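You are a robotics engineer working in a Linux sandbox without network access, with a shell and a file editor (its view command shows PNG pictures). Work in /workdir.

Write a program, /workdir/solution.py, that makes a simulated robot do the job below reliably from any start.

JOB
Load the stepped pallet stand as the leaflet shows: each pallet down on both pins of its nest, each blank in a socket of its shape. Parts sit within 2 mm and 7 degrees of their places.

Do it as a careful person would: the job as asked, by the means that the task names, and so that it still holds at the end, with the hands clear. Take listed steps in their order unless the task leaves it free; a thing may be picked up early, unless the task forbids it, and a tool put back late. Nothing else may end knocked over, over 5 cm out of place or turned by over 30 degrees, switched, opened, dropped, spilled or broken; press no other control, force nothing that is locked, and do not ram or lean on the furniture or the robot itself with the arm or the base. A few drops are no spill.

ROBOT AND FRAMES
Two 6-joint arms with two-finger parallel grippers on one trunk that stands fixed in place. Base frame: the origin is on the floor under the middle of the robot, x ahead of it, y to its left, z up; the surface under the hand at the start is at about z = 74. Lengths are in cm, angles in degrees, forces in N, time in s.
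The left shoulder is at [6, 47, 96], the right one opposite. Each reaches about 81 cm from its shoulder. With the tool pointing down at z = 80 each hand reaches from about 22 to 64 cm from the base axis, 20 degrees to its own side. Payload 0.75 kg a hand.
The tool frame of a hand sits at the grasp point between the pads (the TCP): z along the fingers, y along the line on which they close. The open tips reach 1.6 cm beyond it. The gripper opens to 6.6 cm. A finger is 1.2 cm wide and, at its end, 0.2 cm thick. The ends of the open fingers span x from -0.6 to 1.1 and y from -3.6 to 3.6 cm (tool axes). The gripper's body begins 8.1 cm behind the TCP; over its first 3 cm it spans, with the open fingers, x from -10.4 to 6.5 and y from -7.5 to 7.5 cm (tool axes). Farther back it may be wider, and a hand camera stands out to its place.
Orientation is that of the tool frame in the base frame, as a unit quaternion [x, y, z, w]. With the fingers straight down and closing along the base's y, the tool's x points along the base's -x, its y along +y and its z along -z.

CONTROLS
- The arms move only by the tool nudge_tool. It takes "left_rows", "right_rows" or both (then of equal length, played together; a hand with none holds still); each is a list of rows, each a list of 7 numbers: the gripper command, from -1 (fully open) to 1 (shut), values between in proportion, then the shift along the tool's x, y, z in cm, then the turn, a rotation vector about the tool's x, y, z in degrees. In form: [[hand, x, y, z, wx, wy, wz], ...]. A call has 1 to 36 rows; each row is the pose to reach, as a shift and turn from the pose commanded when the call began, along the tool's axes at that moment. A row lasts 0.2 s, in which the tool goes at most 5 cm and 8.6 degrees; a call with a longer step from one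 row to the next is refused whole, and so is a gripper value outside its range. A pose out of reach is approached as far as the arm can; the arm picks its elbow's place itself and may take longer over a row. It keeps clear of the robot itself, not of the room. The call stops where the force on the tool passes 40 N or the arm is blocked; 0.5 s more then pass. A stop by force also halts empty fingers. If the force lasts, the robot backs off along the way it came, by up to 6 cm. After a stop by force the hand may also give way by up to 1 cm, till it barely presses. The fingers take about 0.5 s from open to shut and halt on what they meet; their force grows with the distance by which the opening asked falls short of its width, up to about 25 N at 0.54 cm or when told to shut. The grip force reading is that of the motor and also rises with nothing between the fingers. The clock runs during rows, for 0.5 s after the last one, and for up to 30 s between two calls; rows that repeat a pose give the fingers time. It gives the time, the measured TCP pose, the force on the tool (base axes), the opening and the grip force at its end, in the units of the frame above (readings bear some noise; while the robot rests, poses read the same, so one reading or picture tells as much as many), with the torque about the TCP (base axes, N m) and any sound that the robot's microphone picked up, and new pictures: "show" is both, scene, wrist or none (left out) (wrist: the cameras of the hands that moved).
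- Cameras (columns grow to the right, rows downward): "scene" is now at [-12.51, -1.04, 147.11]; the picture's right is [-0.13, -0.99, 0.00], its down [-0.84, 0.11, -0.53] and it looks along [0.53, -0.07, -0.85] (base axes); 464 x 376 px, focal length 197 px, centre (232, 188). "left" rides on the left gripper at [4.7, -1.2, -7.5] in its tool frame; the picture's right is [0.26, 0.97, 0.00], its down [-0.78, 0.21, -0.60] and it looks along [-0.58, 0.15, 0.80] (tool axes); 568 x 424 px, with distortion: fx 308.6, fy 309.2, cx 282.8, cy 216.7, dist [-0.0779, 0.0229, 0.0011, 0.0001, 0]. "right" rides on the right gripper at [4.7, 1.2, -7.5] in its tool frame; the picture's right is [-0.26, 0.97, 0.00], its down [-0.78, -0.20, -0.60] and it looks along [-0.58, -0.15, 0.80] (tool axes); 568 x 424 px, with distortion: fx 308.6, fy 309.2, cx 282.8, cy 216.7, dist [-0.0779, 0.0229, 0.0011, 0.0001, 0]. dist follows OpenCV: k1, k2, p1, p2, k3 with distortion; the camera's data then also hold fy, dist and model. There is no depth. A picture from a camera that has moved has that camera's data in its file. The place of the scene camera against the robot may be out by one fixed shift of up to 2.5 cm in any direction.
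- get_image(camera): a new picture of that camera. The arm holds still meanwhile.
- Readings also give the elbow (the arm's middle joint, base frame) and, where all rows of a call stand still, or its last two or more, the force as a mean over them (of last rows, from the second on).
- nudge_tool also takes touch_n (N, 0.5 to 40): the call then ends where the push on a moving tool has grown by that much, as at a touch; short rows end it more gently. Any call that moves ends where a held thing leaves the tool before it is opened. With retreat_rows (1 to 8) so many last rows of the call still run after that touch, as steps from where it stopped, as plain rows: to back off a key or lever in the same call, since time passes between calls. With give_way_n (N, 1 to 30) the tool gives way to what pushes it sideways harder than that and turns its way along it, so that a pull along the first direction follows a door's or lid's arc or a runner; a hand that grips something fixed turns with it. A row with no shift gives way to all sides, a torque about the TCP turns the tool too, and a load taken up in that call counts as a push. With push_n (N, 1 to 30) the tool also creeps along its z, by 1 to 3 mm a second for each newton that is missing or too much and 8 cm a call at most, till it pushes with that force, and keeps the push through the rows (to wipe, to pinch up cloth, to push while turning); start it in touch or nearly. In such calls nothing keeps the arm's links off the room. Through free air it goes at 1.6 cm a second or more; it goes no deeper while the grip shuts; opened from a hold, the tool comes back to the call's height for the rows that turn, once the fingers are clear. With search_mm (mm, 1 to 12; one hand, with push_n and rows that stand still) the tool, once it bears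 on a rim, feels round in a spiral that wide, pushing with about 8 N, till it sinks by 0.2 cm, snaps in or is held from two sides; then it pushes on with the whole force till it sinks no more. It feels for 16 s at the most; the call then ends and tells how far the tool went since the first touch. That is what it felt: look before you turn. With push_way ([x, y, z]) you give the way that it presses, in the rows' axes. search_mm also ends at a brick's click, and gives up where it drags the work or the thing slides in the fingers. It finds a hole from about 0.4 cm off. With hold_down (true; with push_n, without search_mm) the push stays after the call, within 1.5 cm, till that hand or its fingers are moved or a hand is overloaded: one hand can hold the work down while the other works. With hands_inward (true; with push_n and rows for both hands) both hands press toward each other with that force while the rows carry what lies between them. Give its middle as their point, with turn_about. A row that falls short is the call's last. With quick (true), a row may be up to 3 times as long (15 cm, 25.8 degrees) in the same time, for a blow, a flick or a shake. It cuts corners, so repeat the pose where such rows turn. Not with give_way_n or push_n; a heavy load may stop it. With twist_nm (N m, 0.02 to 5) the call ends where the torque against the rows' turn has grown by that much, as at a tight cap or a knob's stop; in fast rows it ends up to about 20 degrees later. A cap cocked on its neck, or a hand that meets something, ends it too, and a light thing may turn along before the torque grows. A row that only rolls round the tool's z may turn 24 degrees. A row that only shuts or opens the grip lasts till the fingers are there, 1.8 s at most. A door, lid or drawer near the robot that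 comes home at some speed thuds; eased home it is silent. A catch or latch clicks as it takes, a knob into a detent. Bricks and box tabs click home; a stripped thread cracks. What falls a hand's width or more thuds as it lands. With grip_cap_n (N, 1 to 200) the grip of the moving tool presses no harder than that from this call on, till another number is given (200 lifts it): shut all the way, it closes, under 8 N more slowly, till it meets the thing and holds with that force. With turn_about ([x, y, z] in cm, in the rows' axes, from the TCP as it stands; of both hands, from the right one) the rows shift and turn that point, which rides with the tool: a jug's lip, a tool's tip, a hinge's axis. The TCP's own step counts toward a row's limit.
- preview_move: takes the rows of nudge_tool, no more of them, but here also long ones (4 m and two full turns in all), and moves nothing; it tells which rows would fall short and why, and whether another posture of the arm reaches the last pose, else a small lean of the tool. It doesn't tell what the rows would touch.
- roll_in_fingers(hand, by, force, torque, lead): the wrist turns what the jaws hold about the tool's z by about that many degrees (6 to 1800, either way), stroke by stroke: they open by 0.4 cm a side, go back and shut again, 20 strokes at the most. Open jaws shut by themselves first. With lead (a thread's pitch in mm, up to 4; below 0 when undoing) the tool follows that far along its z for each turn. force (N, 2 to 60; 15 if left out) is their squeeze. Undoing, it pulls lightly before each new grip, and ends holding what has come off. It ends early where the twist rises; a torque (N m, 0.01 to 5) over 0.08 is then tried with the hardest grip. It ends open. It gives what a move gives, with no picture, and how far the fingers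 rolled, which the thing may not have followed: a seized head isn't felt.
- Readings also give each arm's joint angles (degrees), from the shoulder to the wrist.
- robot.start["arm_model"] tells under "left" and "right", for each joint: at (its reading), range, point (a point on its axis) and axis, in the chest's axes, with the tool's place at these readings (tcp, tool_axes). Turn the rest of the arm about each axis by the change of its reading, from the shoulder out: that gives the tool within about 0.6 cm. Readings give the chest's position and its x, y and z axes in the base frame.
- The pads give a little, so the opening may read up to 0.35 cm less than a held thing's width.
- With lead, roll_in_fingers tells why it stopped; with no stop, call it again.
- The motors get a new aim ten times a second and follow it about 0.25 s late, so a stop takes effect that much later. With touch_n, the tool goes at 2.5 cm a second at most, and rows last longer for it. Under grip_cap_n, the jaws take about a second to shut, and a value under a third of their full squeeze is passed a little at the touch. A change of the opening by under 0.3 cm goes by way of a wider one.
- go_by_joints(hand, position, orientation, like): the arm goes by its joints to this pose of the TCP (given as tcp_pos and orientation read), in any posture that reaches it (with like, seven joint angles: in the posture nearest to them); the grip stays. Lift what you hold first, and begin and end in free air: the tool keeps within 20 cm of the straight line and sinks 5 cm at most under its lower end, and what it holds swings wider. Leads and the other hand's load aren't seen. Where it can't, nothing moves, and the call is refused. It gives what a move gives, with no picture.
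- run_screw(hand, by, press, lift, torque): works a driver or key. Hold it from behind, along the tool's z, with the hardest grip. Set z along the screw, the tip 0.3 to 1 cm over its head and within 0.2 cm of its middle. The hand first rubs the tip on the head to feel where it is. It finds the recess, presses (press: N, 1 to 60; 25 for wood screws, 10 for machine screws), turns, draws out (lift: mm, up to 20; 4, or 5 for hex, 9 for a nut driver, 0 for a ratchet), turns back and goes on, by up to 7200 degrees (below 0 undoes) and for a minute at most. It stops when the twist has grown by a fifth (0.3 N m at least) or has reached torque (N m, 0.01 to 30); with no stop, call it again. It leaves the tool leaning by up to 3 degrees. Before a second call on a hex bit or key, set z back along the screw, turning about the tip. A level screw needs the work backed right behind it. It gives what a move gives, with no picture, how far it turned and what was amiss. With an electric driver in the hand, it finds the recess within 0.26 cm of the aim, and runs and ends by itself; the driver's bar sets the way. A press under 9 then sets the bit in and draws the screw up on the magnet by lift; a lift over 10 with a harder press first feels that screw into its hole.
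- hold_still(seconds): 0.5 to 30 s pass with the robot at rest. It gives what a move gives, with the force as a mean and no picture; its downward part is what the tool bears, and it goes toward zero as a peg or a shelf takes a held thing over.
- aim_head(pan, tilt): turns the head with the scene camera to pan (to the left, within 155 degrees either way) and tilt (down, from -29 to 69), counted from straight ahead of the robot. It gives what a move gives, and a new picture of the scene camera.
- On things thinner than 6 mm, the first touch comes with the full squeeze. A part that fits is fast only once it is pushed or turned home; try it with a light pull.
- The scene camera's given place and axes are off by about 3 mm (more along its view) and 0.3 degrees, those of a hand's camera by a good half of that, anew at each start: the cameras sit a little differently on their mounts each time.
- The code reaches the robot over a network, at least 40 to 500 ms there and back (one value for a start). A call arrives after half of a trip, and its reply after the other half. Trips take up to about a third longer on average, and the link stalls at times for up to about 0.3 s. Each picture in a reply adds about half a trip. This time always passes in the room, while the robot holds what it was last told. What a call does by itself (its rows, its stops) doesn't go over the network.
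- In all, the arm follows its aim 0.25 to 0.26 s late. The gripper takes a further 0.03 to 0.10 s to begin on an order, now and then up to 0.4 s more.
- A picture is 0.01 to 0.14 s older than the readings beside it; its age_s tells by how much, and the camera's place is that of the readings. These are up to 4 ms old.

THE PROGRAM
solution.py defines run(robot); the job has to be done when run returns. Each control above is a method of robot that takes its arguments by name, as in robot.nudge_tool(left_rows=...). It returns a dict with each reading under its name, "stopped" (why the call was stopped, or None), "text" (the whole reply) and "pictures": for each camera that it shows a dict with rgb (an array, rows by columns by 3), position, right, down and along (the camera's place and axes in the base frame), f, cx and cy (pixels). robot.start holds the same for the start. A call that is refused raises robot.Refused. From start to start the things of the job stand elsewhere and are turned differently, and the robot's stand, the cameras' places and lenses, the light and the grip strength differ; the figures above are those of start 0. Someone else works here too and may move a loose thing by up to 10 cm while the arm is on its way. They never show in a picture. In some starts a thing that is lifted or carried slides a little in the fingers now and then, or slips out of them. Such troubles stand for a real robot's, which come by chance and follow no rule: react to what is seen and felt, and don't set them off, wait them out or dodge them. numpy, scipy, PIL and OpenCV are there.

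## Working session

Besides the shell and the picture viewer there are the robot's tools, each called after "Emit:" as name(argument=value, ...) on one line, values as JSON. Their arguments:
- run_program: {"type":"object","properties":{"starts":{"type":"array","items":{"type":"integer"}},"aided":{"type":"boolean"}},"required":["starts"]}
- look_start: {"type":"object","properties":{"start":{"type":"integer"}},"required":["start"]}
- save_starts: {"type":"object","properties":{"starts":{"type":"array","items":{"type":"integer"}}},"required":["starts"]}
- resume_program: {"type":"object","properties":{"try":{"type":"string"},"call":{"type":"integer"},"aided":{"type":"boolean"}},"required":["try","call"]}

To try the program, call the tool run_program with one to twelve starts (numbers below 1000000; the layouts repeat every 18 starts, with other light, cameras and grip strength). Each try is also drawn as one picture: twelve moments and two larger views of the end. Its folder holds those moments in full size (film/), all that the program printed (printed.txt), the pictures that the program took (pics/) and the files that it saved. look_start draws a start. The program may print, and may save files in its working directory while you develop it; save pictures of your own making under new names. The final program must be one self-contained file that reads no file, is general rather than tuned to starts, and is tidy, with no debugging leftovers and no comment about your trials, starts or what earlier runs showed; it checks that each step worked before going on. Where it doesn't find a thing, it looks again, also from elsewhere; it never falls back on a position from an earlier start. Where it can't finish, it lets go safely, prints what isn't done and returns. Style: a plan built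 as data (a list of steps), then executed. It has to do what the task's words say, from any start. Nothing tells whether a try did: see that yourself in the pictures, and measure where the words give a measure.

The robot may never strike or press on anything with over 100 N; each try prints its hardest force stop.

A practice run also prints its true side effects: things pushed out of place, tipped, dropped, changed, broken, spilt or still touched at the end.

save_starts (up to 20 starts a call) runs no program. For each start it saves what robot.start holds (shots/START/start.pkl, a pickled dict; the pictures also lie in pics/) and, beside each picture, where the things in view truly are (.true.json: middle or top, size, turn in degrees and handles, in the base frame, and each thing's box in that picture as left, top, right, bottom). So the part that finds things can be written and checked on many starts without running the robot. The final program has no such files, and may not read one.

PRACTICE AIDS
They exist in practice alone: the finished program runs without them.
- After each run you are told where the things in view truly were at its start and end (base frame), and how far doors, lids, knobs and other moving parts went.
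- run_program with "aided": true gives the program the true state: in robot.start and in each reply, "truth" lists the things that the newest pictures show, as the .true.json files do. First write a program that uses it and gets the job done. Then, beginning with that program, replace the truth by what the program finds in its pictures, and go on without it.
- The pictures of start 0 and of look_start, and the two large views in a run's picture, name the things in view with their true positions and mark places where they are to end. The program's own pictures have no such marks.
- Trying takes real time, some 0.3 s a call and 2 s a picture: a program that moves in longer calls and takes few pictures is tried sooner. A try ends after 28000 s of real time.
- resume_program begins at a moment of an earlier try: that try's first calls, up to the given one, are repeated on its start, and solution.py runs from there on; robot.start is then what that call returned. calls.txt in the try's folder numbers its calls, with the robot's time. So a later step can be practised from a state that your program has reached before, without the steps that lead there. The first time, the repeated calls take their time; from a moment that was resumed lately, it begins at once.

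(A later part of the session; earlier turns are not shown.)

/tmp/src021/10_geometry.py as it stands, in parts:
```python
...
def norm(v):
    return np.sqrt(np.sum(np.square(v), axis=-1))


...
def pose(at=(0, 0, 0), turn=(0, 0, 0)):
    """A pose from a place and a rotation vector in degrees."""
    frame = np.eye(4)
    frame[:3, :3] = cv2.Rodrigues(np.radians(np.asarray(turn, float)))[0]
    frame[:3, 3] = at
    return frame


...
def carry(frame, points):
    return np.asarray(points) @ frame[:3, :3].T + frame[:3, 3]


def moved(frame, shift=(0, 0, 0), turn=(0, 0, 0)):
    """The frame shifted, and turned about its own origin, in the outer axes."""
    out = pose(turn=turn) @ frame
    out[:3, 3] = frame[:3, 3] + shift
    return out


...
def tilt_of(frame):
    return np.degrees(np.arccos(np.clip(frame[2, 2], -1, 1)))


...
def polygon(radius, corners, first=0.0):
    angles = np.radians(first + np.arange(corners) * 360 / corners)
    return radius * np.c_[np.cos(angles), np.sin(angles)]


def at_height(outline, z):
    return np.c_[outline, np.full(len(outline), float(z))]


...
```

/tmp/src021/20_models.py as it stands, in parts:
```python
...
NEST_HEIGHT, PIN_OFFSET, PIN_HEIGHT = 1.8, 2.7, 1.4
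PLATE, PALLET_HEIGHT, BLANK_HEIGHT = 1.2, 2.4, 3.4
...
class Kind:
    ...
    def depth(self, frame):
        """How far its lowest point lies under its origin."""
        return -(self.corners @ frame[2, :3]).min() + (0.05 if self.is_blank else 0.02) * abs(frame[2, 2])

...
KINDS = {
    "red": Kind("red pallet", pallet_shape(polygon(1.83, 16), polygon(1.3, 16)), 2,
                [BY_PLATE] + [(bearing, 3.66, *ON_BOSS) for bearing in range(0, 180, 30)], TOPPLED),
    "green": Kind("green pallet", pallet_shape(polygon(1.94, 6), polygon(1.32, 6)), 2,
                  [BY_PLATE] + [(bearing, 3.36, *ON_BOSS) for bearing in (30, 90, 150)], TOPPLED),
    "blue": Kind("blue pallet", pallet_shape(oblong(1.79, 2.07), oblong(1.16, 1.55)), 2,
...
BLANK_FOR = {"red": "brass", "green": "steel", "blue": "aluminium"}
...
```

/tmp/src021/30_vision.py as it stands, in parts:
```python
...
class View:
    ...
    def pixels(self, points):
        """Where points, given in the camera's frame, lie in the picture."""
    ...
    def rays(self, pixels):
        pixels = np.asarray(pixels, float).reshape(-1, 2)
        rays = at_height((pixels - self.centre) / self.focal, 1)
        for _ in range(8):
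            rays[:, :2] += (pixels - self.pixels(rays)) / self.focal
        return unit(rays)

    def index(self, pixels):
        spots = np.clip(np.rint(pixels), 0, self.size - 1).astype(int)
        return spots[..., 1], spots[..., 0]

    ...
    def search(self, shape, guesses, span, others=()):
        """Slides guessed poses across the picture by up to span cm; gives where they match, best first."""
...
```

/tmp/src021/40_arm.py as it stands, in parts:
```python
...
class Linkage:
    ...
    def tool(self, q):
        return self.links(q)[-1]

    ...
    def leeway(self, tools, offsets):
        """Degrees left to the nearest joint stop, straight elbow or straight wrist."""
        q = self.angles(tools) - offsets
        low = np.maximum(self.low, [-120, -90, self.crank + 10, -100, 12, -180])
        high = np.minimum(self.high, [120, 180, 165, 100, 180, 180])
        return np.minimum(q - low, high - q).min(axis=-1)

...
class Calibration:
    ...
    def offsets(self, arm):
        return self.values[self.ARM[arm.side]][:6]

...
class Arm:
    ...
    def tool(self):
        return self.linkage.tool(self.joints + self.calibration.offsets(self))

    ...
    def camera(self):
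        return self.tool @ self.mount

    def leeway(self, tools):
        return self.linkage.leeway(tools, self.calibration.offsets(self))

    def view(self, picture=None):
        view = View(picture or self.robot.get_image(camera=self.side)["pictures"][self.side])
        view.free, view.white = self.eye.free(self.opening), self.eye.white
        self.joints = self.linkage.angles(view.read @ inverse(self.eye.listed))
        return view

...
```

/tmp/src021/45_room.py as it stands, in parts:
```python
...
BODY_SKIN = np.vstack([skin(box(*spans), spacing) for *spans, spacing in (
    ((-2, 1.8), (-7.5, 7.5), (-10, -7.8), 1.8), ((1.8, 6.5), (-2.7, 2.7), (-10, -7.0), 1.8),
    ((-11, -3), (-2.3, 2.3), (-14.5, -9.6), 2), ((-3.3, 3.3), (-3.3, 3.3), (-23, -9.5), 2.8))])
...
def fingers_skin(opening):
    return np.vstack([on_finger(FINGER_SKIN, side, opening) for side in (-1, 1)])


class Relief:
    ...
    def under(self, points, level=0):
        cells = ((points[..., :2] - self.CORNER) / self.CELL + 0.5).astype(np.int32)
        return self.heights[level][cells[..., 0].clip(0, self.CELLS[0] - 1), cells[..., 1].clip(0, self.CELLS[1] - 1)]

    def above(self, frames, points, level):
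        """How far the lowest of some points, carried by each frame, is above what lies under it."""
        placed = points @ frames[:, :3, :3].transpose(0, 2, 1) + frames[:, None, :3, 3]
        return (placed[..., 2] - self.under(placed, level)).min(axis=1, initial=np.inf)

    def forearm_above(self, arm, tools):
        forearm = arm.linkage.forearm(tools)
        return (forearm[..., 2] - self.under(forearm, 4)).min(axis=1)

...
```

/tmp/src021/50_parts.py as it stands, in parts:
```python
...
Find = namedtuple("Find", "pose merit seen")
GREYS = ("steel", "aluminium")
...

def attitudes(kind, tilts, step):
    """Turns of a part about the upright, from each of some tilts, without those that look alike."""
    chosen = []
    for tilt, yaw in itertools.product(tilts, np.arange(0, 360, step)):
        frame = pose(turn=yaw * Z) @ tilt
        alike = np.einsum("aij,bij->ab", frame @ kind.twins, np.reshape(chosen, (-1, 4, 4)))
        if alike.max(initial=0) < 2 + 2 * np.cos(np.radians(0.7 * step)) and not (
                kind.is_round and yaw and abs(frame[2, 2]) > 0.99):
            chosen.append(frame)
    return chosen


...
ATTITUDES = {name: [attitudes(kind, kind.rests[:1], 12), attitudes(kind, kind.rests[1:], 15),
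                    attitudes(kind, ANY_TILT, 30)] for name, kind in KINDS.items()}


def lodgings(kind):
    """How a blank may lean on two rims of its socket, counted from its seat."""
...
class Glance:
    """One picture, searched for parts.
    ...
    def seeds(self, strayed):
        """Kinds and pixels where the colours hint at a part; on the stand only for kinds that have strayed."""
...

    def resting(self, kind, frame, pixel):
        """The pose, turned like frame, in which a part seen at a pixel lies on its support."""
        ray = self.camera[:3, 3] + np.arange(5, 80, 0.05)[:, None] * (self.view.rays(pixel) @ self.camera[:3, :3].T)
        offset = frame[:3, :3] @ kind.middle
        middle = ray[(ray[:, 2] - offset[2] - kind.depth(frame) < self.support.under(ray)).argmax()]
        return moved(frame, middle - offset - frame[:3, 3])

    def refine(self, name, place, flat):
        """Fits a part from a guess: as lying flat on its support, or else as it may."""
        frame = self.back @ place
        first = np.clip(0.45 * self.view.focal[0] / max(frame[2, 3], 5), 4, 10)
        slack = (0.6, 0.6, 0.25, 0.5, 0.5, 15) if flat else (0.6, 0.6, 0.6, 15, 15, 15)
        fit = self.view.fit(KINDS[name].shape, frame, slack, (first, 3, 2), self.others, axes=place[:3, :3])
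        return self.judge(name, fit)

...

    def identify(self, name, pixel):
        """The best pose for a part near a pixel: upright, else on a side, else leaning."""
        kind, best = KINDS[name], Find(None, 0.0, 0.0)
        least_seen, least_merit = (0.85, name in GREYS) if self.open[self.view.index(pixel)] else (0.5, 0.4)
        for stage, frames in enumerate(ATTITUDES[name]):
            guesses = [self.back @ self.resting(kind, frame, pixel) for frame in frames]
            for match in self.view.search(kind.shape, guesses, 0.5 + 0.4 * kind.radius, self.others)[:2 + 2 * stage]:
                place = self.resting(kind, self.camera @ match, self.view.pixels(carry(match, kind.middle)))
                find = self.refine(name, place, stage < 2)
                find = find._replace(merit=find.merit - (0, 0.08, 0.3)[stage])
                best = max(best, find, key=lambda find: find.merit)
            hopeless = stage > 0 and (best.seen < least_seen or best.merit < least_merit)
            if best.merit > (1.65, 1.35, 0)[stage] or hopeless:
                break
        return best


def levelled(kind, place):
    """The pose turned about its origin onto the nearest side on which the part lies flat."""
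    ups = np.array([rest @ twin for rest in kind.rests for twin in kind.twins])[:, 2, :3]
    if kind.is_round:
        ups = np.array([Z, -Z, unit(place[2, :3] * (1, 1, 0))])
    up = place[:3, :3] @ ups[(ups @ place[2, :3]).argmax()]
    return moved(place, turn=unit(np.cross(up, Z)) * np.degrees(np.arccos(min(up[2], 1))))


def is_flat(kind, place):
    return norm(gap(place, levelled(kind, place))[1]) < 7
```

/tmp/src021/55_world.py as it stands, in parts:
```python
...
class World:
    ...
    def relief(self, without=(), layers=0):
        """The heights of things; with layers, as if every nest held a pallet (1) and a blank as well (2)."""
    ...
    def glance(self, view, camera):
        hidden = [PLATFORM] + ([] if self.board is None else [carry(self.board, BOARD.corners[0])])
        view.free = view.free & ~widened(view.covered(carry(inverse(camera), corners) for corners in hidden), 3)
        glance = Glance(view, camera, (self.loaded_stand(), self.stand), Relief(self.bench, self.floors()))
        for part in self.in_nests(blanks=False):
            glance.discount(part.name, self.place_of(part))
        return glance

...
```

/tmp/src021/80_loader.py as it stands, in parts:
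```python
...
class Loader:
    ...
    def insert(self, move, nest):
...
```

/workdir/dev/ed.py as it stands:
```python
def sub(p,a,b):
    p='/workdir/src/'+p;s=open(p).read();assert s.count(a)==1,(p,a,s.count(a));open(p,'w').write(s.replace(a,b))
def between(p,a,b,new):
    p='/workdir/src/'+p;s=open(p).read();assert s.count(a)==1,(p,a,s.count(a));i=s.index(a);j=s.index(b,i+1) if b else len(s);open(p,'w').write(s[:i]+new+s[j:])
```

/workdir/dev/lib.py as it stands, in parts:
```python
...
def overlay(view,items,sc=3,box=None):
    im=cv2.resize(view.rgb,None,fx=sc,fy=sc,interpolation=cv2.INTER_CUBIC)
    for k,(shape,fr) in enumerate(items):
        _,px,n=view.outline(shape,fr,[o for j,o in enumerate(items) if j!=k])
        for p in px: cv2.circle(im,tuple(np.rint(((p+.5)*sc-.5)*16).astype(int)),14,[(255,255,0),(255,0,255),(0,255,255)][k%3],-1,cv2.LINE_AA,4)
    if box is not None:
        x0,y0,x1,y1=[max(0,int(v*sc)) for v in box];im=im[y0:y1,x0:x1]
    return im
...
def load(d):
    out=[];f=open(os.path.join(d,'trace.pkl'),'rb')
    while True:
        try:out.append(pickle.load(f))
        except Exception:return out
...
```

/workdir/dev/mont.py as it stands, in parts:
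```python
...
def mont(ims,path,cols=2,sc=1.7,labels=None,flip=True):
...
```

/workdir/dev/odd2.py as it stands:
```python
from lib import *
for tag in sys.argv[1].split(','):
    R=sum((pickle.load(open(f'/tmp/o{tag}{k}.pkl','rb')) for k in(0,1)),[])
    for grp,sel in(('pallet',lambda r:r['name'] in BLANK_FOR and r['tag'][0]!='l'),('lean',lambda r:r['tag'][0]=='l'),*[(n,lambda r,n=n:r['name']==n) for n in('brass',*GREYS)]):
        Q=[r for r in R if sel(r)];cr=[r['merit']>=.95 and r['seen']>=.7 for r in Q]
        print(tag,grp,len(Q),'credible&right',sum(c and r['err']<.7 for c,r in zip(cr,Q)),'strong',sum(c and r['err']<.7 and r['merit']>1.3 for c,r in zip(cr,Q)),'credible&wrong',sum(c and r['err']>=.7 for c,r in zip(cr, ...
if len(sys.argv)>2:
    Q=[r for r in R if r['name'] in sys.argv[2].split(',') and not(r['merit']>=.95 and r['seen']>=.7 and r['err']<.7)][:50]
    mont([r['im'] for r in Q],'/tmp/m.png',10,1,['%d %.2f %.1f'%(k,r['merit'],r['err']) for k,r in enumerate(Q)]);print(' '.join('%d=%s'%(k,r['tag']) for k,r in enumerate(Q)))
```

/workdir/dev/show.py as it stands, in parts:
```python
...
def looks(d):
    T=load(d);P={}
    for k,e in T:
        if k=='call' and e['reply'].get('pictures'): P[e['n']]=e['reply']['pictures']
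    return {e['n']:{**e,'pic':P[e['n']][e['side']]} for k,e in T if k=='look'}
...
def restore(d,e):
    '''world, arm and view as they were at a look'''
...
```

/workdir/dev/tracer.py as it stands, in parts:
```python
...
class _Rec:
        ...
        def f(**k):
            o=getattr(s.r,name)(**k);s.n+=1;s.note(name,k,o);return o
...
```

View /tmp/m.png

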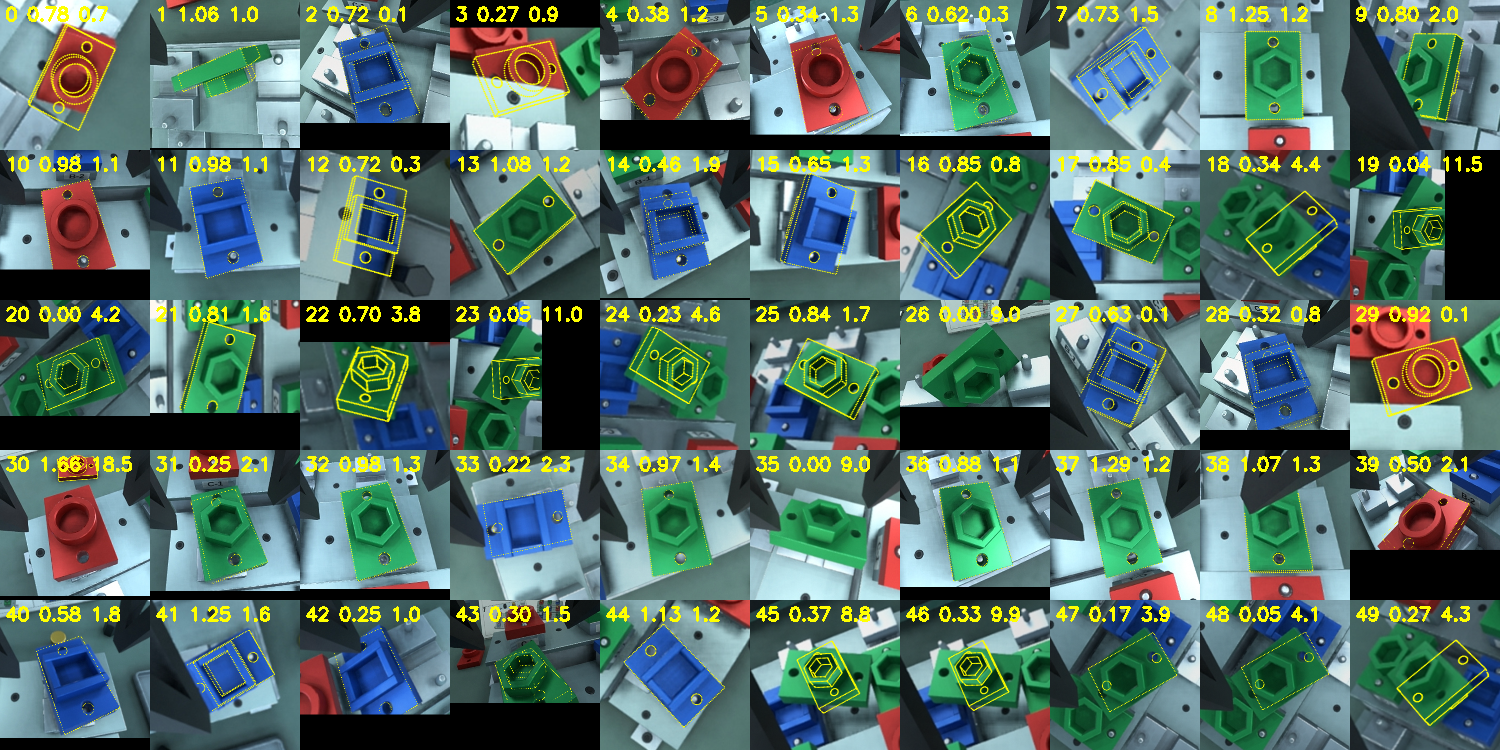

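```bash
cd /workdir && export OMP_NUM_THREADS=1 OPENBLAS_NUM_THREADS=1 && cat dev/ed.py && cd dev && python3 - <<'E'
from ed import *
s=open('../src/50_parts.py').read()
a=s.index('    def resting(self');b=s.index('    def refine(self')
s=s[:a]+'''    def resting(self, kind, frame, pixel, level=0, lift=0.0):
        """The pose, turned like frame, in which a part seen at a pixel lies on its support, widened and lifted."""
        ray = self.camera[:3, 3] + np.arange(5, 80, 0.05)[:, None] * (self.view.rays(pixel) @ self.camera[:3, :3].T)
        offset = frame[:3, :3] @ kind.middle
        middle = ray[(ray[:, 2] - offset[2] - kind.depth(frame) < self.support.under(ray, level) + lift).argmax()]
        return moved(frame, middle - offset - frame[:3, 3])

'''+s[b:]
a=s.index('    def identify(self');b=s.index('def levelled')
s=s[:a]+'''    def identify(self, name, pixel):
        """The best pose for a part near a pixel: upright, else on a side, else leaning, else perched."""
        kind, best = KINDS[name], Find(None, 0.0, 0.0)
        in_the_open = self.open[self.view.index(pixel)]
        least_seen, least_merit = (0.85, name in GREYS) if in_the_open else (0.5, 0.4)
        for stage, frames in enumerate(ATTITUDES[name]):
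            guesses = [self.back @ self.resting(kind, frame, pixel) for frame in frames]
            for match in self.view.search(kind.shape, guesses, 0.5 + 0.4 * kind.radius, self.others)[:2 + 2 * stage]:
                place = self.resting(kind, self.camera @ match, self.view.pixels(carry(match, kind.middle)))
                find = self.refine(name, place, stage < 2)
                find = find._replace(merit=find.merit - (0, 0.08, 0.3)[stage])
                best = max(best, find, key=merit_of)
            hopeless = stage > 0 and (best.seen < least_seen or best.merit < least_merit)
            if best.merit > (1.65, 1.35, 0)[stage] or hopeless:
                break
        if not kind.is_blank and best.merit < 1.45 and (best.seen > 0.85 or not in_the_open):
            return max(best, self.perched(name, pixel, best), key=merit_of)
        return best

    def perched(self, name, pixel, rival):
        """The best pose for a pallet that pins, edges or other pallets hold up over its support."""
        kind = KINDS[name]
        far, near = (carry(self.resting(kind, np.eye(4), pixel, *support), kind.middle)
                     for support in ((0, 0), (4, PIN_HEIGHT)))
        middles = np.linspace(near, far, 2 + min(int(12 * norm(far - near) / norm(near - self.camera[:3, 3])), 4))
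        guesses = [self.back @ pose(middle) @ frame @ pose(-kind.middle) for middle in middles for frame in PERCHES]
        matches = self.view.search(kind.shape, guesses, 0.5 + 0.4 * kind.radius, self.others)[:8]
        finds = [self.refine(name, self.camera @ match, False) for match in matches] + [rival] * (rival.seen > 0)
        for count in (5, 3, 2):
            finds = [max(find, self.refine(name, find.pose, False), key=merit_of)
                     for find in sorted(finds, key=merit_of)[-count:]]
        best = max(finds, key=merit_of, default=rival)
        return best._replace(merit=best.merit - 0.2)


'''+s[b:]
s=s.replace('''def attitudes(kind''','''def merit_of(find):
    return find.merit


def attitudes(kind''',1)
s=s.replace('''for name, kind in KINDS.items()}

''','''for name, kind in KINDS.items()}
PERCHES = attitudes(KINDS["blue"], [pose(turn=tilt) for tilt in [(0, 0, 0), *at_height(polygon(22, 6), 0)]], 12)

''',1)
open('../src/50_parts.py','w').write(s)
E
cd ..; python3 -c "
import sys;sys.path.insert(0,'dev')
from lib import *
print(len(PERCHES),[len(a) for a in ATTITUDES['red']])"; python3 dev/odd1.py 0 b & python3 dev/odd1.py 1 b; wait; python3 dev/odd2.py b red,green,blue
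```

```text
def sub(p,a,b):
    p='/workdir/src/'+p;s=open(p).read();assert s.count(a)==1,(p,a,s.count(a));open(p,'w').write(s.replace(a,b))
def between(p,a,b,new):
    p='/workdir/src/'+p;s=open(p).read();assert s.count(a)==1,(p,a,s.count(a));i=s.index(a);j=s.index(b,i+1) if b else len(s);open(p,'w').write(s[:i]+new+s[j:])
105 [15, 60, 276]Traceback (most recent call last):
  File "/workdir/dev/odd1.py", line 20, in <module>
    F=[g.identify(n,p) for nm,p in g.seeds({n}) if nm==n and norm(p-px)<(kind.radius+1)*309/z]
       ~~~~~~~~~~^^^^^
  File "/workdir/src/50_parts.py", line 229, in identify
    return max(best, self.perched(name, pixel, best), key=merit_of)
                     ~~~~~~~~~~~~^^^^^^^^^^^^^^^^^^^
  File "/workdir/src/50_parts.py", line 240, in perched
    finds = [self.refine(name, self.camera @ match, False) for match in matches] + [rival] * (rival.seen > 0)
                                                                                   ~~~~~~~~^~~~~~~~~~~~~~~~~~
TypeError: can't multiply sequence by non-int of type 'numpy.bool'
Traceback (most recent call last):
  File "/workdir/dev/odd1.py", line 20, in <module>
    F=[g.identify(n,p) for nm,p in g.seeds({n}) if nm==n and norm(p-px)<(kind.radius+1)*309/z]
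       ~~~~~~~~~~^^^^^
  File "/workdir/src/50_parts.py", line 229, in identify
    return max(best, self.perched(name, pixel, best), key=merit_of)
                     ~~~~~~~~~~~~^^^^^^^^^^^^^^^^^^^
  File "/workdir/src/50_parts.py", line 240, in perched
    finds = [self.refine(name, self.camera @ match, False) for match in matches] + [rival] * (rival.seen > 0)
                                                                                   ~~~~~~~~^~~~~~~~~~~~~~~~~~
TypeError: can't multiply sequence by non-int of type 'numpy.bool'
Traceback (most recent call last):
  File "/workdir/dev/odd2.py", line 3, in <module>
    R=sum((pickle.load(open(f'/tmp/o{tag}{k}.pkl','rb')) for k in(0,1)),[])
  File "/workdir/dev/odd2.py", line 3, in <genexpr>
    R=sum((pickle.load(open(f'/tmp/o{tag}{k}.pkl','rb')) for k in(0,1)),[])
                       ~~~~^^^^^^^^^^^^^^^^^^^^^^^^^^^^
FileNotFoundError: [Errno 2] No such file or directory: '/tmp/ob0.pkl'
```

View /tmp/m.png

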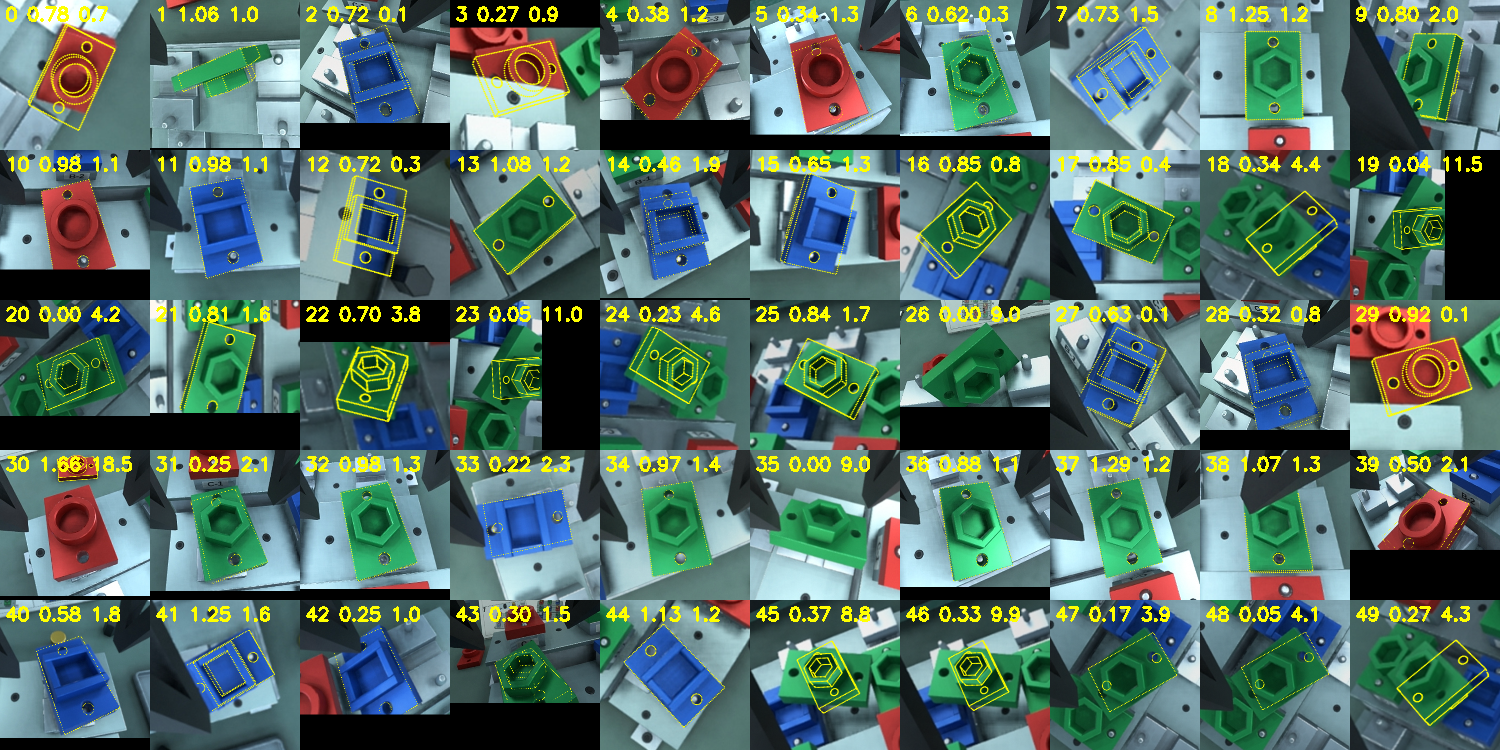

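```bash
cd /workdir && export OMP_NUM_THREADS=1 OPENBLAS_NUM_THREADS=1 && sed -i 's/ + \[rival\] \* (rival.seen > 0)/ + [rival] * bool(rival.seen)/' src/50_parts.py; python3 dev/odd1.py 0 b & python3 dev/odd1.py 1 b; wait; python3 dev/odd2.py b red,green,blue
```

```text
b pallet 92 credible&right 85 strong 69 credible&wrong 3 noseed 0 t 4.32 max 9.8
b lean 19 credible&right 18 strong 7 credible&wrong 0 noseed 0 t 6.61 max 8.6
b brass 26 credible&right 20 strong 9 credible&wrong 2 noseed 2 t 0.27 max 0.7
b steel 13 credible&right 11 strong 11 credible&wrong 0 noseed 0 t 0.41 max 0.6
b aluminium 30 credible&right 4 strong 1 credible&wrong 3 noseed 0 t 0.86 max 2.8
0=017.30:75 1=017.33:141 2=018.5:68 3=lean:399 4=017.29:212 5=017.30:77 6=017.33:139 7=018.0:107
```

View /tmp/m.png

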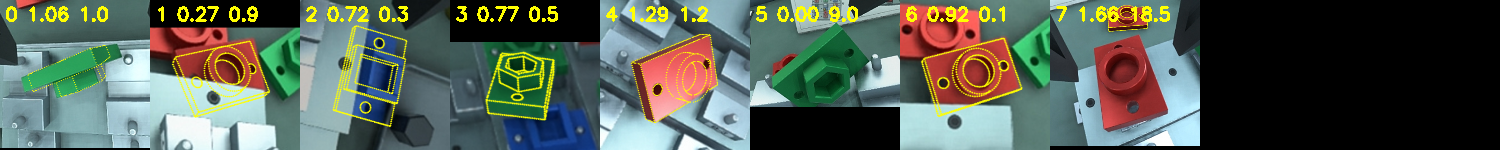

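```bash
cd /workdir && export OMP_NUM_THREADS=1 OPENBLAS_NUM_THREADS=1 && cd dev && python3 - <<'E'
from ed import *
between('50_parts.py','    def perched(self','def levelled','''    def perched(self, name, pixel, rival):
        """The best pose for a pallet that pins, edges or other pallets hold up over its support."""
        kind = KINDS[name]
        far, near = (carry(self.resting(kind, np.eye(4), pixel, *support), kind.middle)
                     for support in ((0, 0), (4, PIN_HEIGHT)))
        middles = np.linspace(near, far, 2 + min(int(12 * norm(far - near) / norm(near - self.camera[:3, 3])), 4))
        guesses = [self.back @ pose(middle) @ frame @ pose(-kind.middle) for middle in middles for frame in PERCHES]
        matches = self.view.search(kind.shape, guesses, 0.5 + 0.4 * kind.radius, self.others)[:8]
        finds = [self.refine(name, self.camera @ match, False) for match in matches] + [rival] * bool(rival.seen)
        for count in (5, 3, 2):
            finds = sorted(finds, key=merit_of)[-count:]
            finds += [self.refine(name, find.pose @ TURNED_OVER, False) for find in finds[-1:]]
            finds = [max(find, self.refine(name, find.pose, False), key=merit_of) for find in finds]
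        best = max(finds, key=merit_of, default=rival)
        return best._replace(merit=best.merit - 0.2)


''')
sub('50_parts.py','''0)]], 12)
''','''0)]], 12)
TURNED_OVER = pose(PLATE * Z, 180 * X)
''')
sub('55_world.py','key=lambda find: find.merit','key=merit_of')
E
cd ..; python3 dev/odd1.py 0 c & python3 dev/odd1.py 1 c; wait; python3 dev/odd2.py c red,green,blue; grep -n "find.merit)" src/*.py | head; cat dev/wl.py | cut -c1-240 | head -30
```

```text
c pallet 92 credible&right 86 strong 70 credible&wrong 2 noseed 0 t 4.60 max 10.9
c lean 19 credible&right 18 strong 7 credible&wrong 0 noseed 0 t 6.38 max 7.9
c brass 26 credible&right 20 strong 9 credible&wrong 2 noseed 2 t 0.27 max 0.7
c steel 13 credible&right 11 strong 11 credible&wrong 0 noseed 0 t 0.41 max 0.6
c aluminium 30 credible&right 4 strong 1 credible&wrong 3 noseed 0 t 0.84 max 2.7
0=017.30:75 1=017.33:141 2=018.5:68 3=lean:399 4=017.30:77 5=017.33:139 6=018.0:107
src/55_world.py:168:        part.proof += max(find.merit - 1.15, 0.02 * find.merit) * (find.seen / max(self.failures(part.middle), 1)) ** 2
from lib import *
import time
RW=pickle.load(open('dev/worlds.pkl','rb'))
col=dict(zip(NESTS,[{'r':'red','g':'green','b':'blue'}[c] for c in'brggbrrgb']))
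def world(s):
    r=RW[s];cal=Calibration(74.);cal.values=r['values'];cal.sights['right']=[1];arms=list(fake_arms(s,cal).values());W=World(cal);W.board=r['board'];W.tray=r['tray'];W.bare=r['bare']
    for n in KINDS:
        for m,p,pr in sorted([x for x in r['parts'] if x[0]==n],key=lambda x:-x[2])[:3]:
            q=Part(m,p);q.proof=1;W.parts.append(q);W.trodden|=norm(CHART-q.middle[:2])<q.kind.radius+1.5
            if is_flat(q.kind,p): q.pose=levelled(q.kind,p);q.pose[2,3]=Relief(W.bench,W.floors()).under(q.middle)+q.kind.depth(q.pose)
    return W,arms
def fill(W,blanks):
    for nest in NESTS:
        for n in [col[nest]]+[BLANK_FOR[col[nest]]]*int(blanks): q=Part(n,np.eye(4));q.nest=nest;q.proof=1;W.parts.append(q)
```

```bash
cd /workdir && export OMP_NUM_THREADS=1 OPENBLAS_NUM_THREADS=1 && cat > dev/odd3.py <<'E'
from show import *
import time
# ordinary looks: how often perched() is called, and what it changes
_p=Glance.perched;LOG=[]
def P2(s,name,px,rival):
    t=time.process_time();f=_p(s,name,px,rival);LOG.append((name,rival,f,time.process_time()-t));return f
Glance.perched=P2
R=[];nl=ns=0
for d in (sorted(glob.glob('runs/021_start*'))+sorted(glob.glob('runs/019_start*')))[int(sys.argv[1])::2]:
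    L=looks(d)
    for n,e in L.items():
        if e['load'] or e['board'] is None or n>75 or e['opening']<6: continue
        W,a,v=restore(d,e);g=W.glance(v,e['camera']);nl+=1
        known=[q for q in L[max(m for m in L if m<=80)]['parts']+e['parts'] if q[3]>.5]
        for nm,px in g.seeds(()):
            if nm not in BLANK_FOR: continue
            LOG.clear();f=g.identify(nm,px);ns+=1
            if LOG:
                _,r,p,t=LOG[0];err=lambda f:9 if f.pose is None else min([norm(f.pose[:3,3]-q[1][:3,3]) for q in known if q[0]==nm]+[9])
                im=cv2.warpAffine(overlay(v,[] if f.pose is None else [(KINDS[nm].shape,g.back@f.pose)],2),np.c_[np.eye(2)*.6,75-px*1.2],(150,150))
                R.append((d[5:],n,nm,r.merit,r.seen,err(r),p.merit,p.seen,err(p),-1 if p.pose is None else tilt_of(p.pose),t,im))
pickle.dump((R,nl,ns),open(f'/tmp/n{sys.argv[1]}.pkl','wb'))
E
(timeout 560 python3 dev/odd3.py 0 & timeout 560 python3 dev/odd3.py 1; wait); cat > dev/odd4.py <<'E'
from lib import *
A=[pickle.load(open(f'/tmp/n{k}.pkl','rb')) for k in(0,1)];R=A[0][0]+A[1][0]
print('looks',A[0][1]+A[1][1],'seeds',A[0][2]+A[1][2],'perched calls',len(R),'time',sum(r[10] for r in R))
Q=[r for r in R if r[6]>r[3] and (r[6]>=.95 and r[7]>=.7 or r[3]>=.95 and r[4]>=.7)]
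for k,r in enumerate(Q): print(k,*r[:3],np.array(r[3:10]))
if Q: mont([r[-1] for r in Q[:40]],'/tmp/m.png',10,1,range(40))
E
python3 dev/odd4.py
```

```text
looks 286 seeds 764 perched calls 29 time 79.13826621599999
0 021_start55 58 blue [1.05 0.85 1.22 1.37 1.   0.06 0.73]
1 021_start58 22 red [0.71 0.89 5.64 0.97 0.71 0.52 2.07]
2 021_start58 73 blue [1.04 0.85 1.24 1.33 1.   0.06 0.67]
3 021_start64 69 blue [0.91 0.81 1.23 1.24 0.97 0.07 0.51]
4 019_start36 60 blue [0.98 0.84 1.25 1.26 1.   0.04 0.72]
5 019_start52 61 blue [0.9  0.84 1.15 1.24 1.   0.05 0.52]
6 021_start60 58 blue [1.06 0.85 1.25 1.32 1.   0.05 0.78]
7 021_start65 16 red [0.42 0.86 9.   1.08 0.73 9.   1.49]
8 019_start37 54 blue [0.96 0.84 1.21 1.2  0.99 0.07 1.13]
9 019_start40 72 blue [1.05 0.83 1.2  1.35 0.99 0.03 1.29]
10 019_start53 62 blue [1.06 0.84 1.13 1.39 1.   0.08 0.84]
```

View /tmp/m.png

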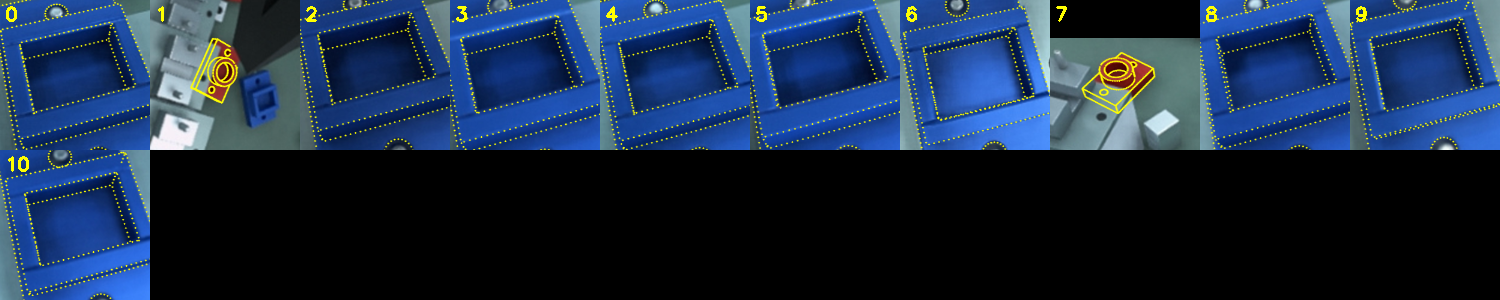

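```bash
cd /workdir && export OMP_NUM_THREADS=1 OPENBLAS_NUM_THREADS=1 && python3 dev/odd2.py c brass,steel,aluminium | tail -1
```

```text
0=018.0:2212 1=018.17:318 2=018.17:326 3=018.17:956 4=018.17:960 5=018.34:409 6=019.38:557 7=019.38:563 8=019.40:587 9=019.40:591 10=019.44:431 11=019.49:479 12=019.49:485 13=019.53:350 14=021.67:598 15=021.67:604 16=021.68:8 17=018.0:1708 18=018.0:2208 19=018.0:2214 20=018.13:392 21=018.17:314 22=018.17:320 23=018.34:407 24=019.38:561 25=019.40:589 26=019.44:427 27=019.44:435 28=019.49:483 29=019.53:346 30=019.53:354 31=021.67:602 32=021.68:10 33=021.68:543
```

View /tmp/m.png

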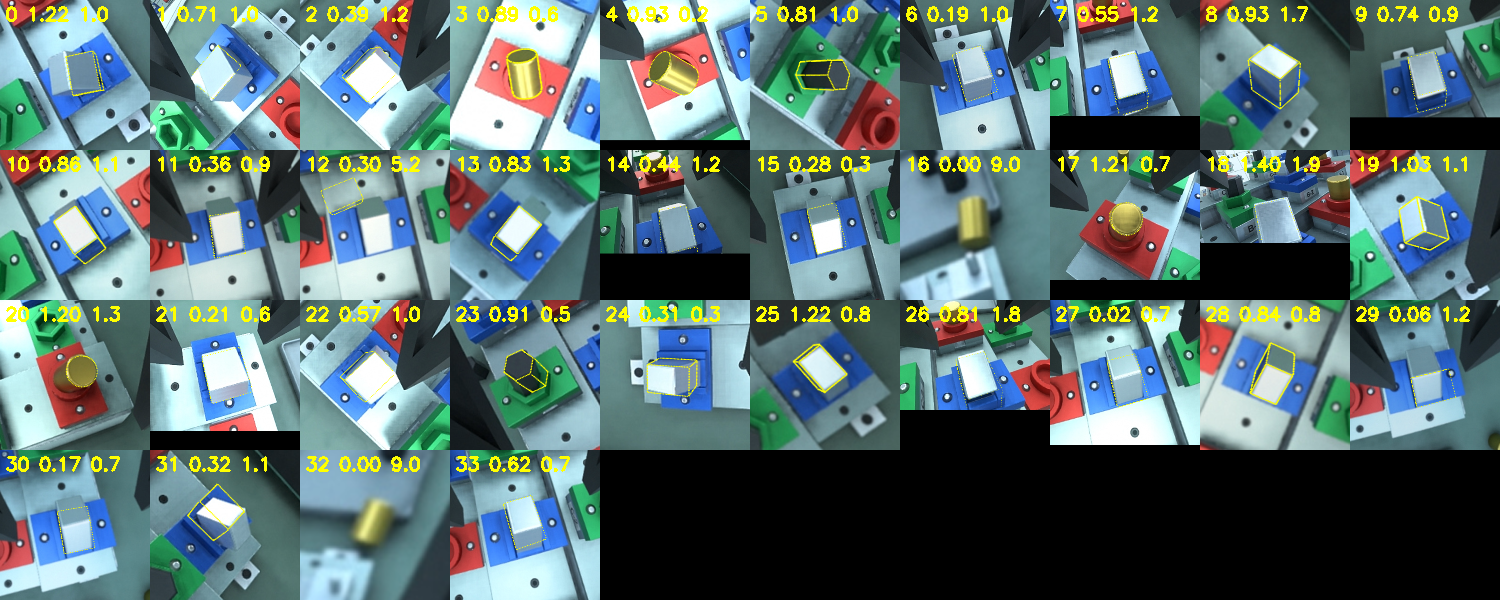

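```bash
cd /workdir && export OMP_NUM_THREADS=1 OPENBLAS_NUM_THREADS=1 && awk '$1>=98 && $1<=112' runs/021_start58/out.txt | cut -c1-330; python3 dev/show.py 021_start58 101,103,108 3 0.9; python3 - <<'E'
import sys;sys.path.insert(0,'dev')
from lib import *
for k,e in load('runs/021_start58'):
    if k=='call' and 101<=e['n']<=108:
        r=e['reply'];print(e['n'],e['name'],r.get('right_tcp_pos'),r.get('right_wrist_force'),r.get('right_gripper_width'),[(t['centre'],t.get('yaw'),t.get('tilt')) for t in r.get('truth') or [] if t['name'].startswith('red')][:2], [np.round(x,2).tolist() for x in e['args'].get('right_rows',[])[:4]] if e['n']==105 else '')
E
```

```text
98 218   look right 0.76 495 [-0.13  0.    0.01 -0.23 -0.45 -0.28]
98 218   seated green (2, 1) [ 0.02  0.01  0.08 -0.09 -0.26 -0.11] 0.05 0.69 446 0.96
98 218 STEP seat the pallet of nest C-1
98 218 PICK red (2, 0) right [ 54.36 -11.47  75.73] cost 12.93 slop 0 width 4.60 opening 6.40 lean 0.93
101 228   look right 0.71 531 [-0.05 -0.31 -0.18 -0.14  0.05 -0.35]
101 228   hover [ 0.21 -0.09 -0.42  0.62  1.54 -0.11] 2.66 1.00
103 232   look right
103 232   close [ 0.04  0.35  0.09 -0.03  0.08  0.48] 0.66 417
104 235 TROUBLE the fingers met something 
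105 236 TROUBLE the right arm stopped (stopped in row 3 (right hand): the force on the tool passed its limit at 40 N (the readings are from after the stop); the commanded pose is now the measured one) 
106 239 LOST red [ 54.63 -11.22  75.4 ]
108 244   look right 0.74 1665 [-0.01 -0.03 -0.1  -0.15  0.05  0.01]
108 244 PICK red (2, 0) right [ 22.39 -12.1   75.5 ] cost 13.67 slop 0 width 4.60 opening 5.40 lean 20.19
111 257   look right
111 257   hover [-0.18  0.24  0.04  1.15  0.55  0.47] 2.12 0.91
101 get_image None None None [([22.2, -11.7, 75.2], -77.0, 0), ([35.8, -11.2, 75.2], 83.0, 0)] 
102 nudge_tool [54.56, -11.24, 79.36] [-3.3, -1.6, 2.8] 6.41 [([22.2, -11.7, 75.2], -77.0, 0), ([35.8, -11.2, 75.2], 83.0, 0)] 
103 get_image None None None [([22.2, -11.7, 75.2], -77.0, 0), ([35.8, -11.2, 75.2], 83.0, 0)] 
104 nudge_tool [54.58, -11.08, 77.17] [-5.6, -4.2, 8.1] 6.41 [([22.2, -11.7, 75.2], -77.0, 0), ([35.8, -11.2, 75.2], 83.0, 0)] 
105 nudge_tool [54.63, -11.08, 77.24] [15.0, 10.6, -2.1] 6.41 [([22.2, -11.7, 75.2], -77.0, 0), ([35.8, -11.2, 75.2], 83.0, 0)] [[-0.94, 0.05, 0.07, -0.29, 0.04, 0.24, 0.05], [-0.94, 0.22, 0.18, -1.18, 0.05, 0.91, 0.11], [-0.94, 0.45, 0.16, -2.06, -0.1, 1.49, 0.03], [-0.94, 0.66, 0.14, -2.95, -0.24, 2.07, -0.06]]
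106 nudge_tool [54.37, -11.28, 80.29] [21.6, 14.2, -4.7] 6.41 [([22.2, -11.7, 75.2], -77.0, 0), ([35.8, -11.2, 75.2], 83.0, 0)] 
107 nudge_tool [56.77, -14.44, 103.34] [23.5, 13.5, 5.5] 6.41 [([22.2, -11.7, 75.2], -77.0, 0), ([35.8, -11.2, 75.2], 83.0, 0)] 
108 get_image None None None [([22.2, -11.7, 75.2], -77.0, 0), ([35.8, -11.2, 75.2], 83.0, 0)] 
```

View /tmp/m.png

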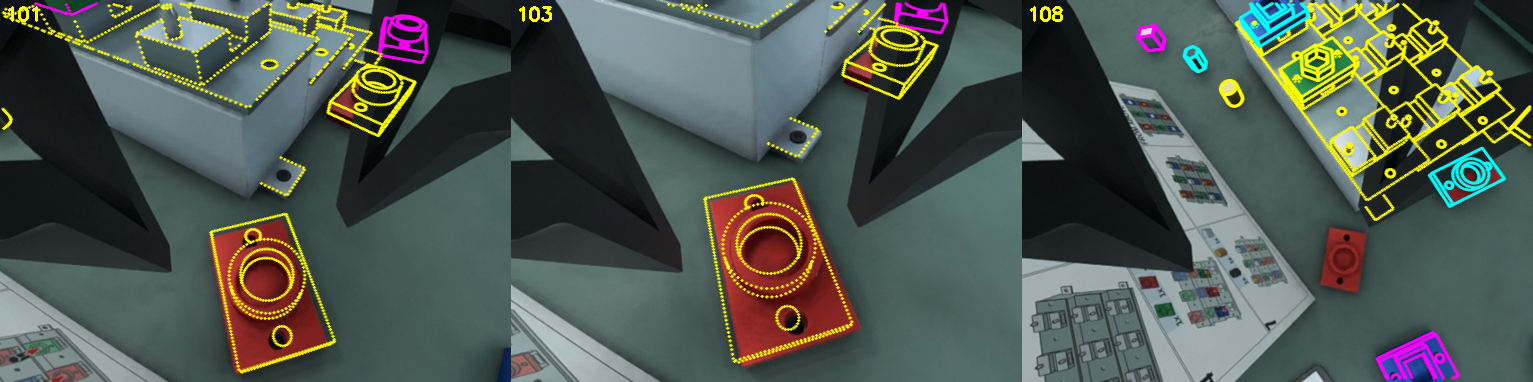

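```bash
cd /workdir && export OMP_NUM_THREADS=1 OPENBLAS_NUM_THREADS=1 && sed -n 70,149p src/45_room.py; python3 - <<'E'
import sys;sys.path.insert(0,'dev')
from show import *
d='runs/021_start58';L=looks(d);W,a,v=restore(d,L[103]);T=load(d);n=0
for k,e in T:
    if k=='call': n=e['n']
    if k=='move' and 100<=n<=107:
        off=W.calibration.offsets(a);t=a.linkage.tool(e['joints']+off);g=a.linkage.tool(e['goal']+off);R=W.relief([p for p in W.parts if p.name=='red' and not p.nest])
        print(n,'at',t[:3,3],'goal',g[:3,3],'dq',e['joints']-e['goal'],'q',e['joints'],'drag',e['drag'],'body',[float(R.above(t[None],BODY_SKIN,l)[0].round(1)) for l in (0,2,4)],'fing',R.above(t[None],fingers_skin(6.4),0),'fore',R.forearm_above(a,t[None]),'leeway %.0f'%a.leeway(t))
print(W.bench)
E
```

```text
        ways = at_height(polygon(1, 12), 0)
        blocked = self.above(np.array([moved(arm.tool, way) for way in ways]), load, 0) < -0.5
        aside = moved(arm.tool, -0.35 * (blocked @ ways))
        is_free = self.above(aside[None], load, 1)[0] > 0 and self.room(arm, aside[None], arm.opening)[0] > 0
        return aside if is_free and arm.leeway(aside) > 0 else arm.tool

    def room(self, arm, tools, opening):
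        """For each pose of the hand: 0 if it would touch something, up to 3 if it is well clear."""
        fingers, grade = fingers_skin(opening), np.zeros(len(tools), int)
        left = np.flatnonzero(self.forearm_above(arm, tools) > 0)
        for level, (finger_gap, body_gap) in enumerate(((0.1, 0.4), (0.1, 1.2), (1.2, 2.0)), 1):
            left = left[self.above(tools[left], BODY_SKIN, level + 1) > body_gap]
            left = left[self.above(tools[left], fingers, level) > finger_gap]
            grade[left] = level
        return grade

    def in_sight(self, eyes, points):
        """Whether nothing stands between the eyes and the points."""
        way = unit(eyes - points)
        clear = np.ones(way.shape[:-1], bool)
        for distance in (1, 2, 3, 4, 5.5, 7, 9, 11, 13, 16):
            probes = points + np.minimum(distance, norm(eyes - points))[..., None] * way
            clear &= probes[..., 2] > self.under(probes)
        return clear


LEANS = np.array([pose(turn=lean / 5 * Y) for lean in sorted(range(-200, 201), key=abs)])


def raised(arm, tool, rise):
    """The pose straight above another, leaning about the fingertips as far as the arm's reach needs."""
    x, y, _ = carry(tool, TIP) - arm.linkage.shoulder
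    pivot = pose(carry(tool, TIP), np.degrees(np.arctan2(y, x)) * Z)
    higher = moved(pivot, rise * Z) @ LEANS[:1 + int(25 * abs(rise))] @ inverse(pivot) @ tool
    able = arm.leeway(higher) > min(2, arm.leeway(tool) - 1)
    return higher[able.argmax()] if able.any() else tool


def route(arm, goal, relief, load):
    """Joint angles along a way to a pose that rises only where, and only as far as, it has to."""
    linkage, start = arm.linkage, relief.sidestep(arm, load)
    first, last = linkage.angles(np.array([start, goal]))
    steps = np.arange(3 + int((abs(last - first) * (1, 1, 0.6, 0.4, 0.4, 0.2)).max()))
    tools = direct = linkage.tool(np.linspace(first, last, len(steps)))
    rises = np.zeros(len(steps))
    for _ in range(8):
        lack = relief.lack(arm, tools, load)
        if lack.max() <= 0:
            return linkage.angles(np.vstack([straight(arm.tool, start), straight(start, tools[0]),
                                             tools, straight(tools[-1], goal)]))
        rises = (rises + (lack > 0) * (lack + 0.3) - 0.6 * abs(steps - steps[:, None])).max(axis=1)
        tools = np.array([raised(arm, tool, rise) for tool, rise in zip(direct, rises)])
    raise Trouble("no clear way for the arm")


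def lookouts(arm, bench):
    """A spread of easy poses well above the bench, to look around from."""
    q = np.random.default_rng(0).uniform((-100, -45, 25, -40, 20, -165), (100, 62, 150, 40, 115, 165), (30000, 6))
    tools = arm.linkage.tool(q)
    x, y, z = tools[:, :3, 3].T
    return tools[(abs(z - bench - 28) < 16) & (x > 20) & (y * np.sign(arm.linkage.shoulder[1]) > -20)
                 & (tools[:, 2, 2] < -0.4) & (arm.leeway(tools) > 8)][:4000]


def sharpness(arm, tools, points, relief, facing=Z):
    """For each pose, the pixels that a cm at each point would take up; zero where it isn't seen."""
    if len(tools) > 200:  # in batches, to spare memory
        return np.vstack([sharpness(arm, batch, points, relief, facing) for batch in np.array_split(tools, 25)])
    eyes = (tools @ arm.eye.mount)[:, :3, 3]
    links = eyes[:, None] - points
    steepness = unit(links) @ facing
    seen = arm.eye.sees((points - tools[:, None, :3, 3]) @ tools[:, :3, :3], arm.WIDEST - 1.4, 24) & (steepness > 0.45)
    which, where = np.nonzero(seen)
    seen[which, where] = relief.in_sight(eyes[which], points[where])
    return seen * arm.eye.lens.focal[0] * np.sqrt(abs(steepness)) / norm(links)


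def effort(arm, tools):
    """About how many seconds the way to each pose takes."""
    return abs(arm.linkage.angles(tools) - arm.joints).max(axis=-1) / 38
102 at [ 54.64 -11.73  79.1 ] goal [ 54.37 -11.83  78.82] dq [ 0.04 -0.02 -0.49 -0.32 -0.24  0.4 ] q [ 34.67  68.25  26.19   5.11  84.76 165.78] drag [-1.  1. -1.  1. -1. -1.] body [5.1, 4.0, 4.0] fing [3.49] fore [11.8] leeway 2
104 at [ 54.65 -11.56  76.9 ] goal [ 54.39 -11.48  76.1 ] dq [-0.29 -1.06  0.6   0.28 -0.14 -0.15] q [ 34.78  69.46  27.97   5.18  81.31 165.23] drag [ 1.  1.  1. -1. -1. -1.] body [2.8, 1.7, 1.7] fing [1.3] fore [10.23] leeway 1
106 at [ 54.46 -11.77  80.03] goal [ 54.7  -11.56  80.98] dq [ 0.01  0.16  1.48 -0.12 -0.81 -0.05] q [ 34.8   67.24  26.42   4.93  85.82 165.24] drag [ 1. -1. -1. -1.  1. -1.] body [6.1, 5.0, 5.0] fing [4.44] fore [12.57] leeway 3
107 at [ 56.89 -14.81 102.99] goal [ 56.88 -14.8  102.99] dq [-0.09  0.78 -1.55  0.22  1.48  0.37] q [ 30.45  35.87  45.33   6.95  74.47 132.67] drag [-1. -1.  1.  1. -1. -1.] body [25.8, 25.8, 23.0] fing [22.72] fore [32.61] leeway 24
73.99250539047227
```

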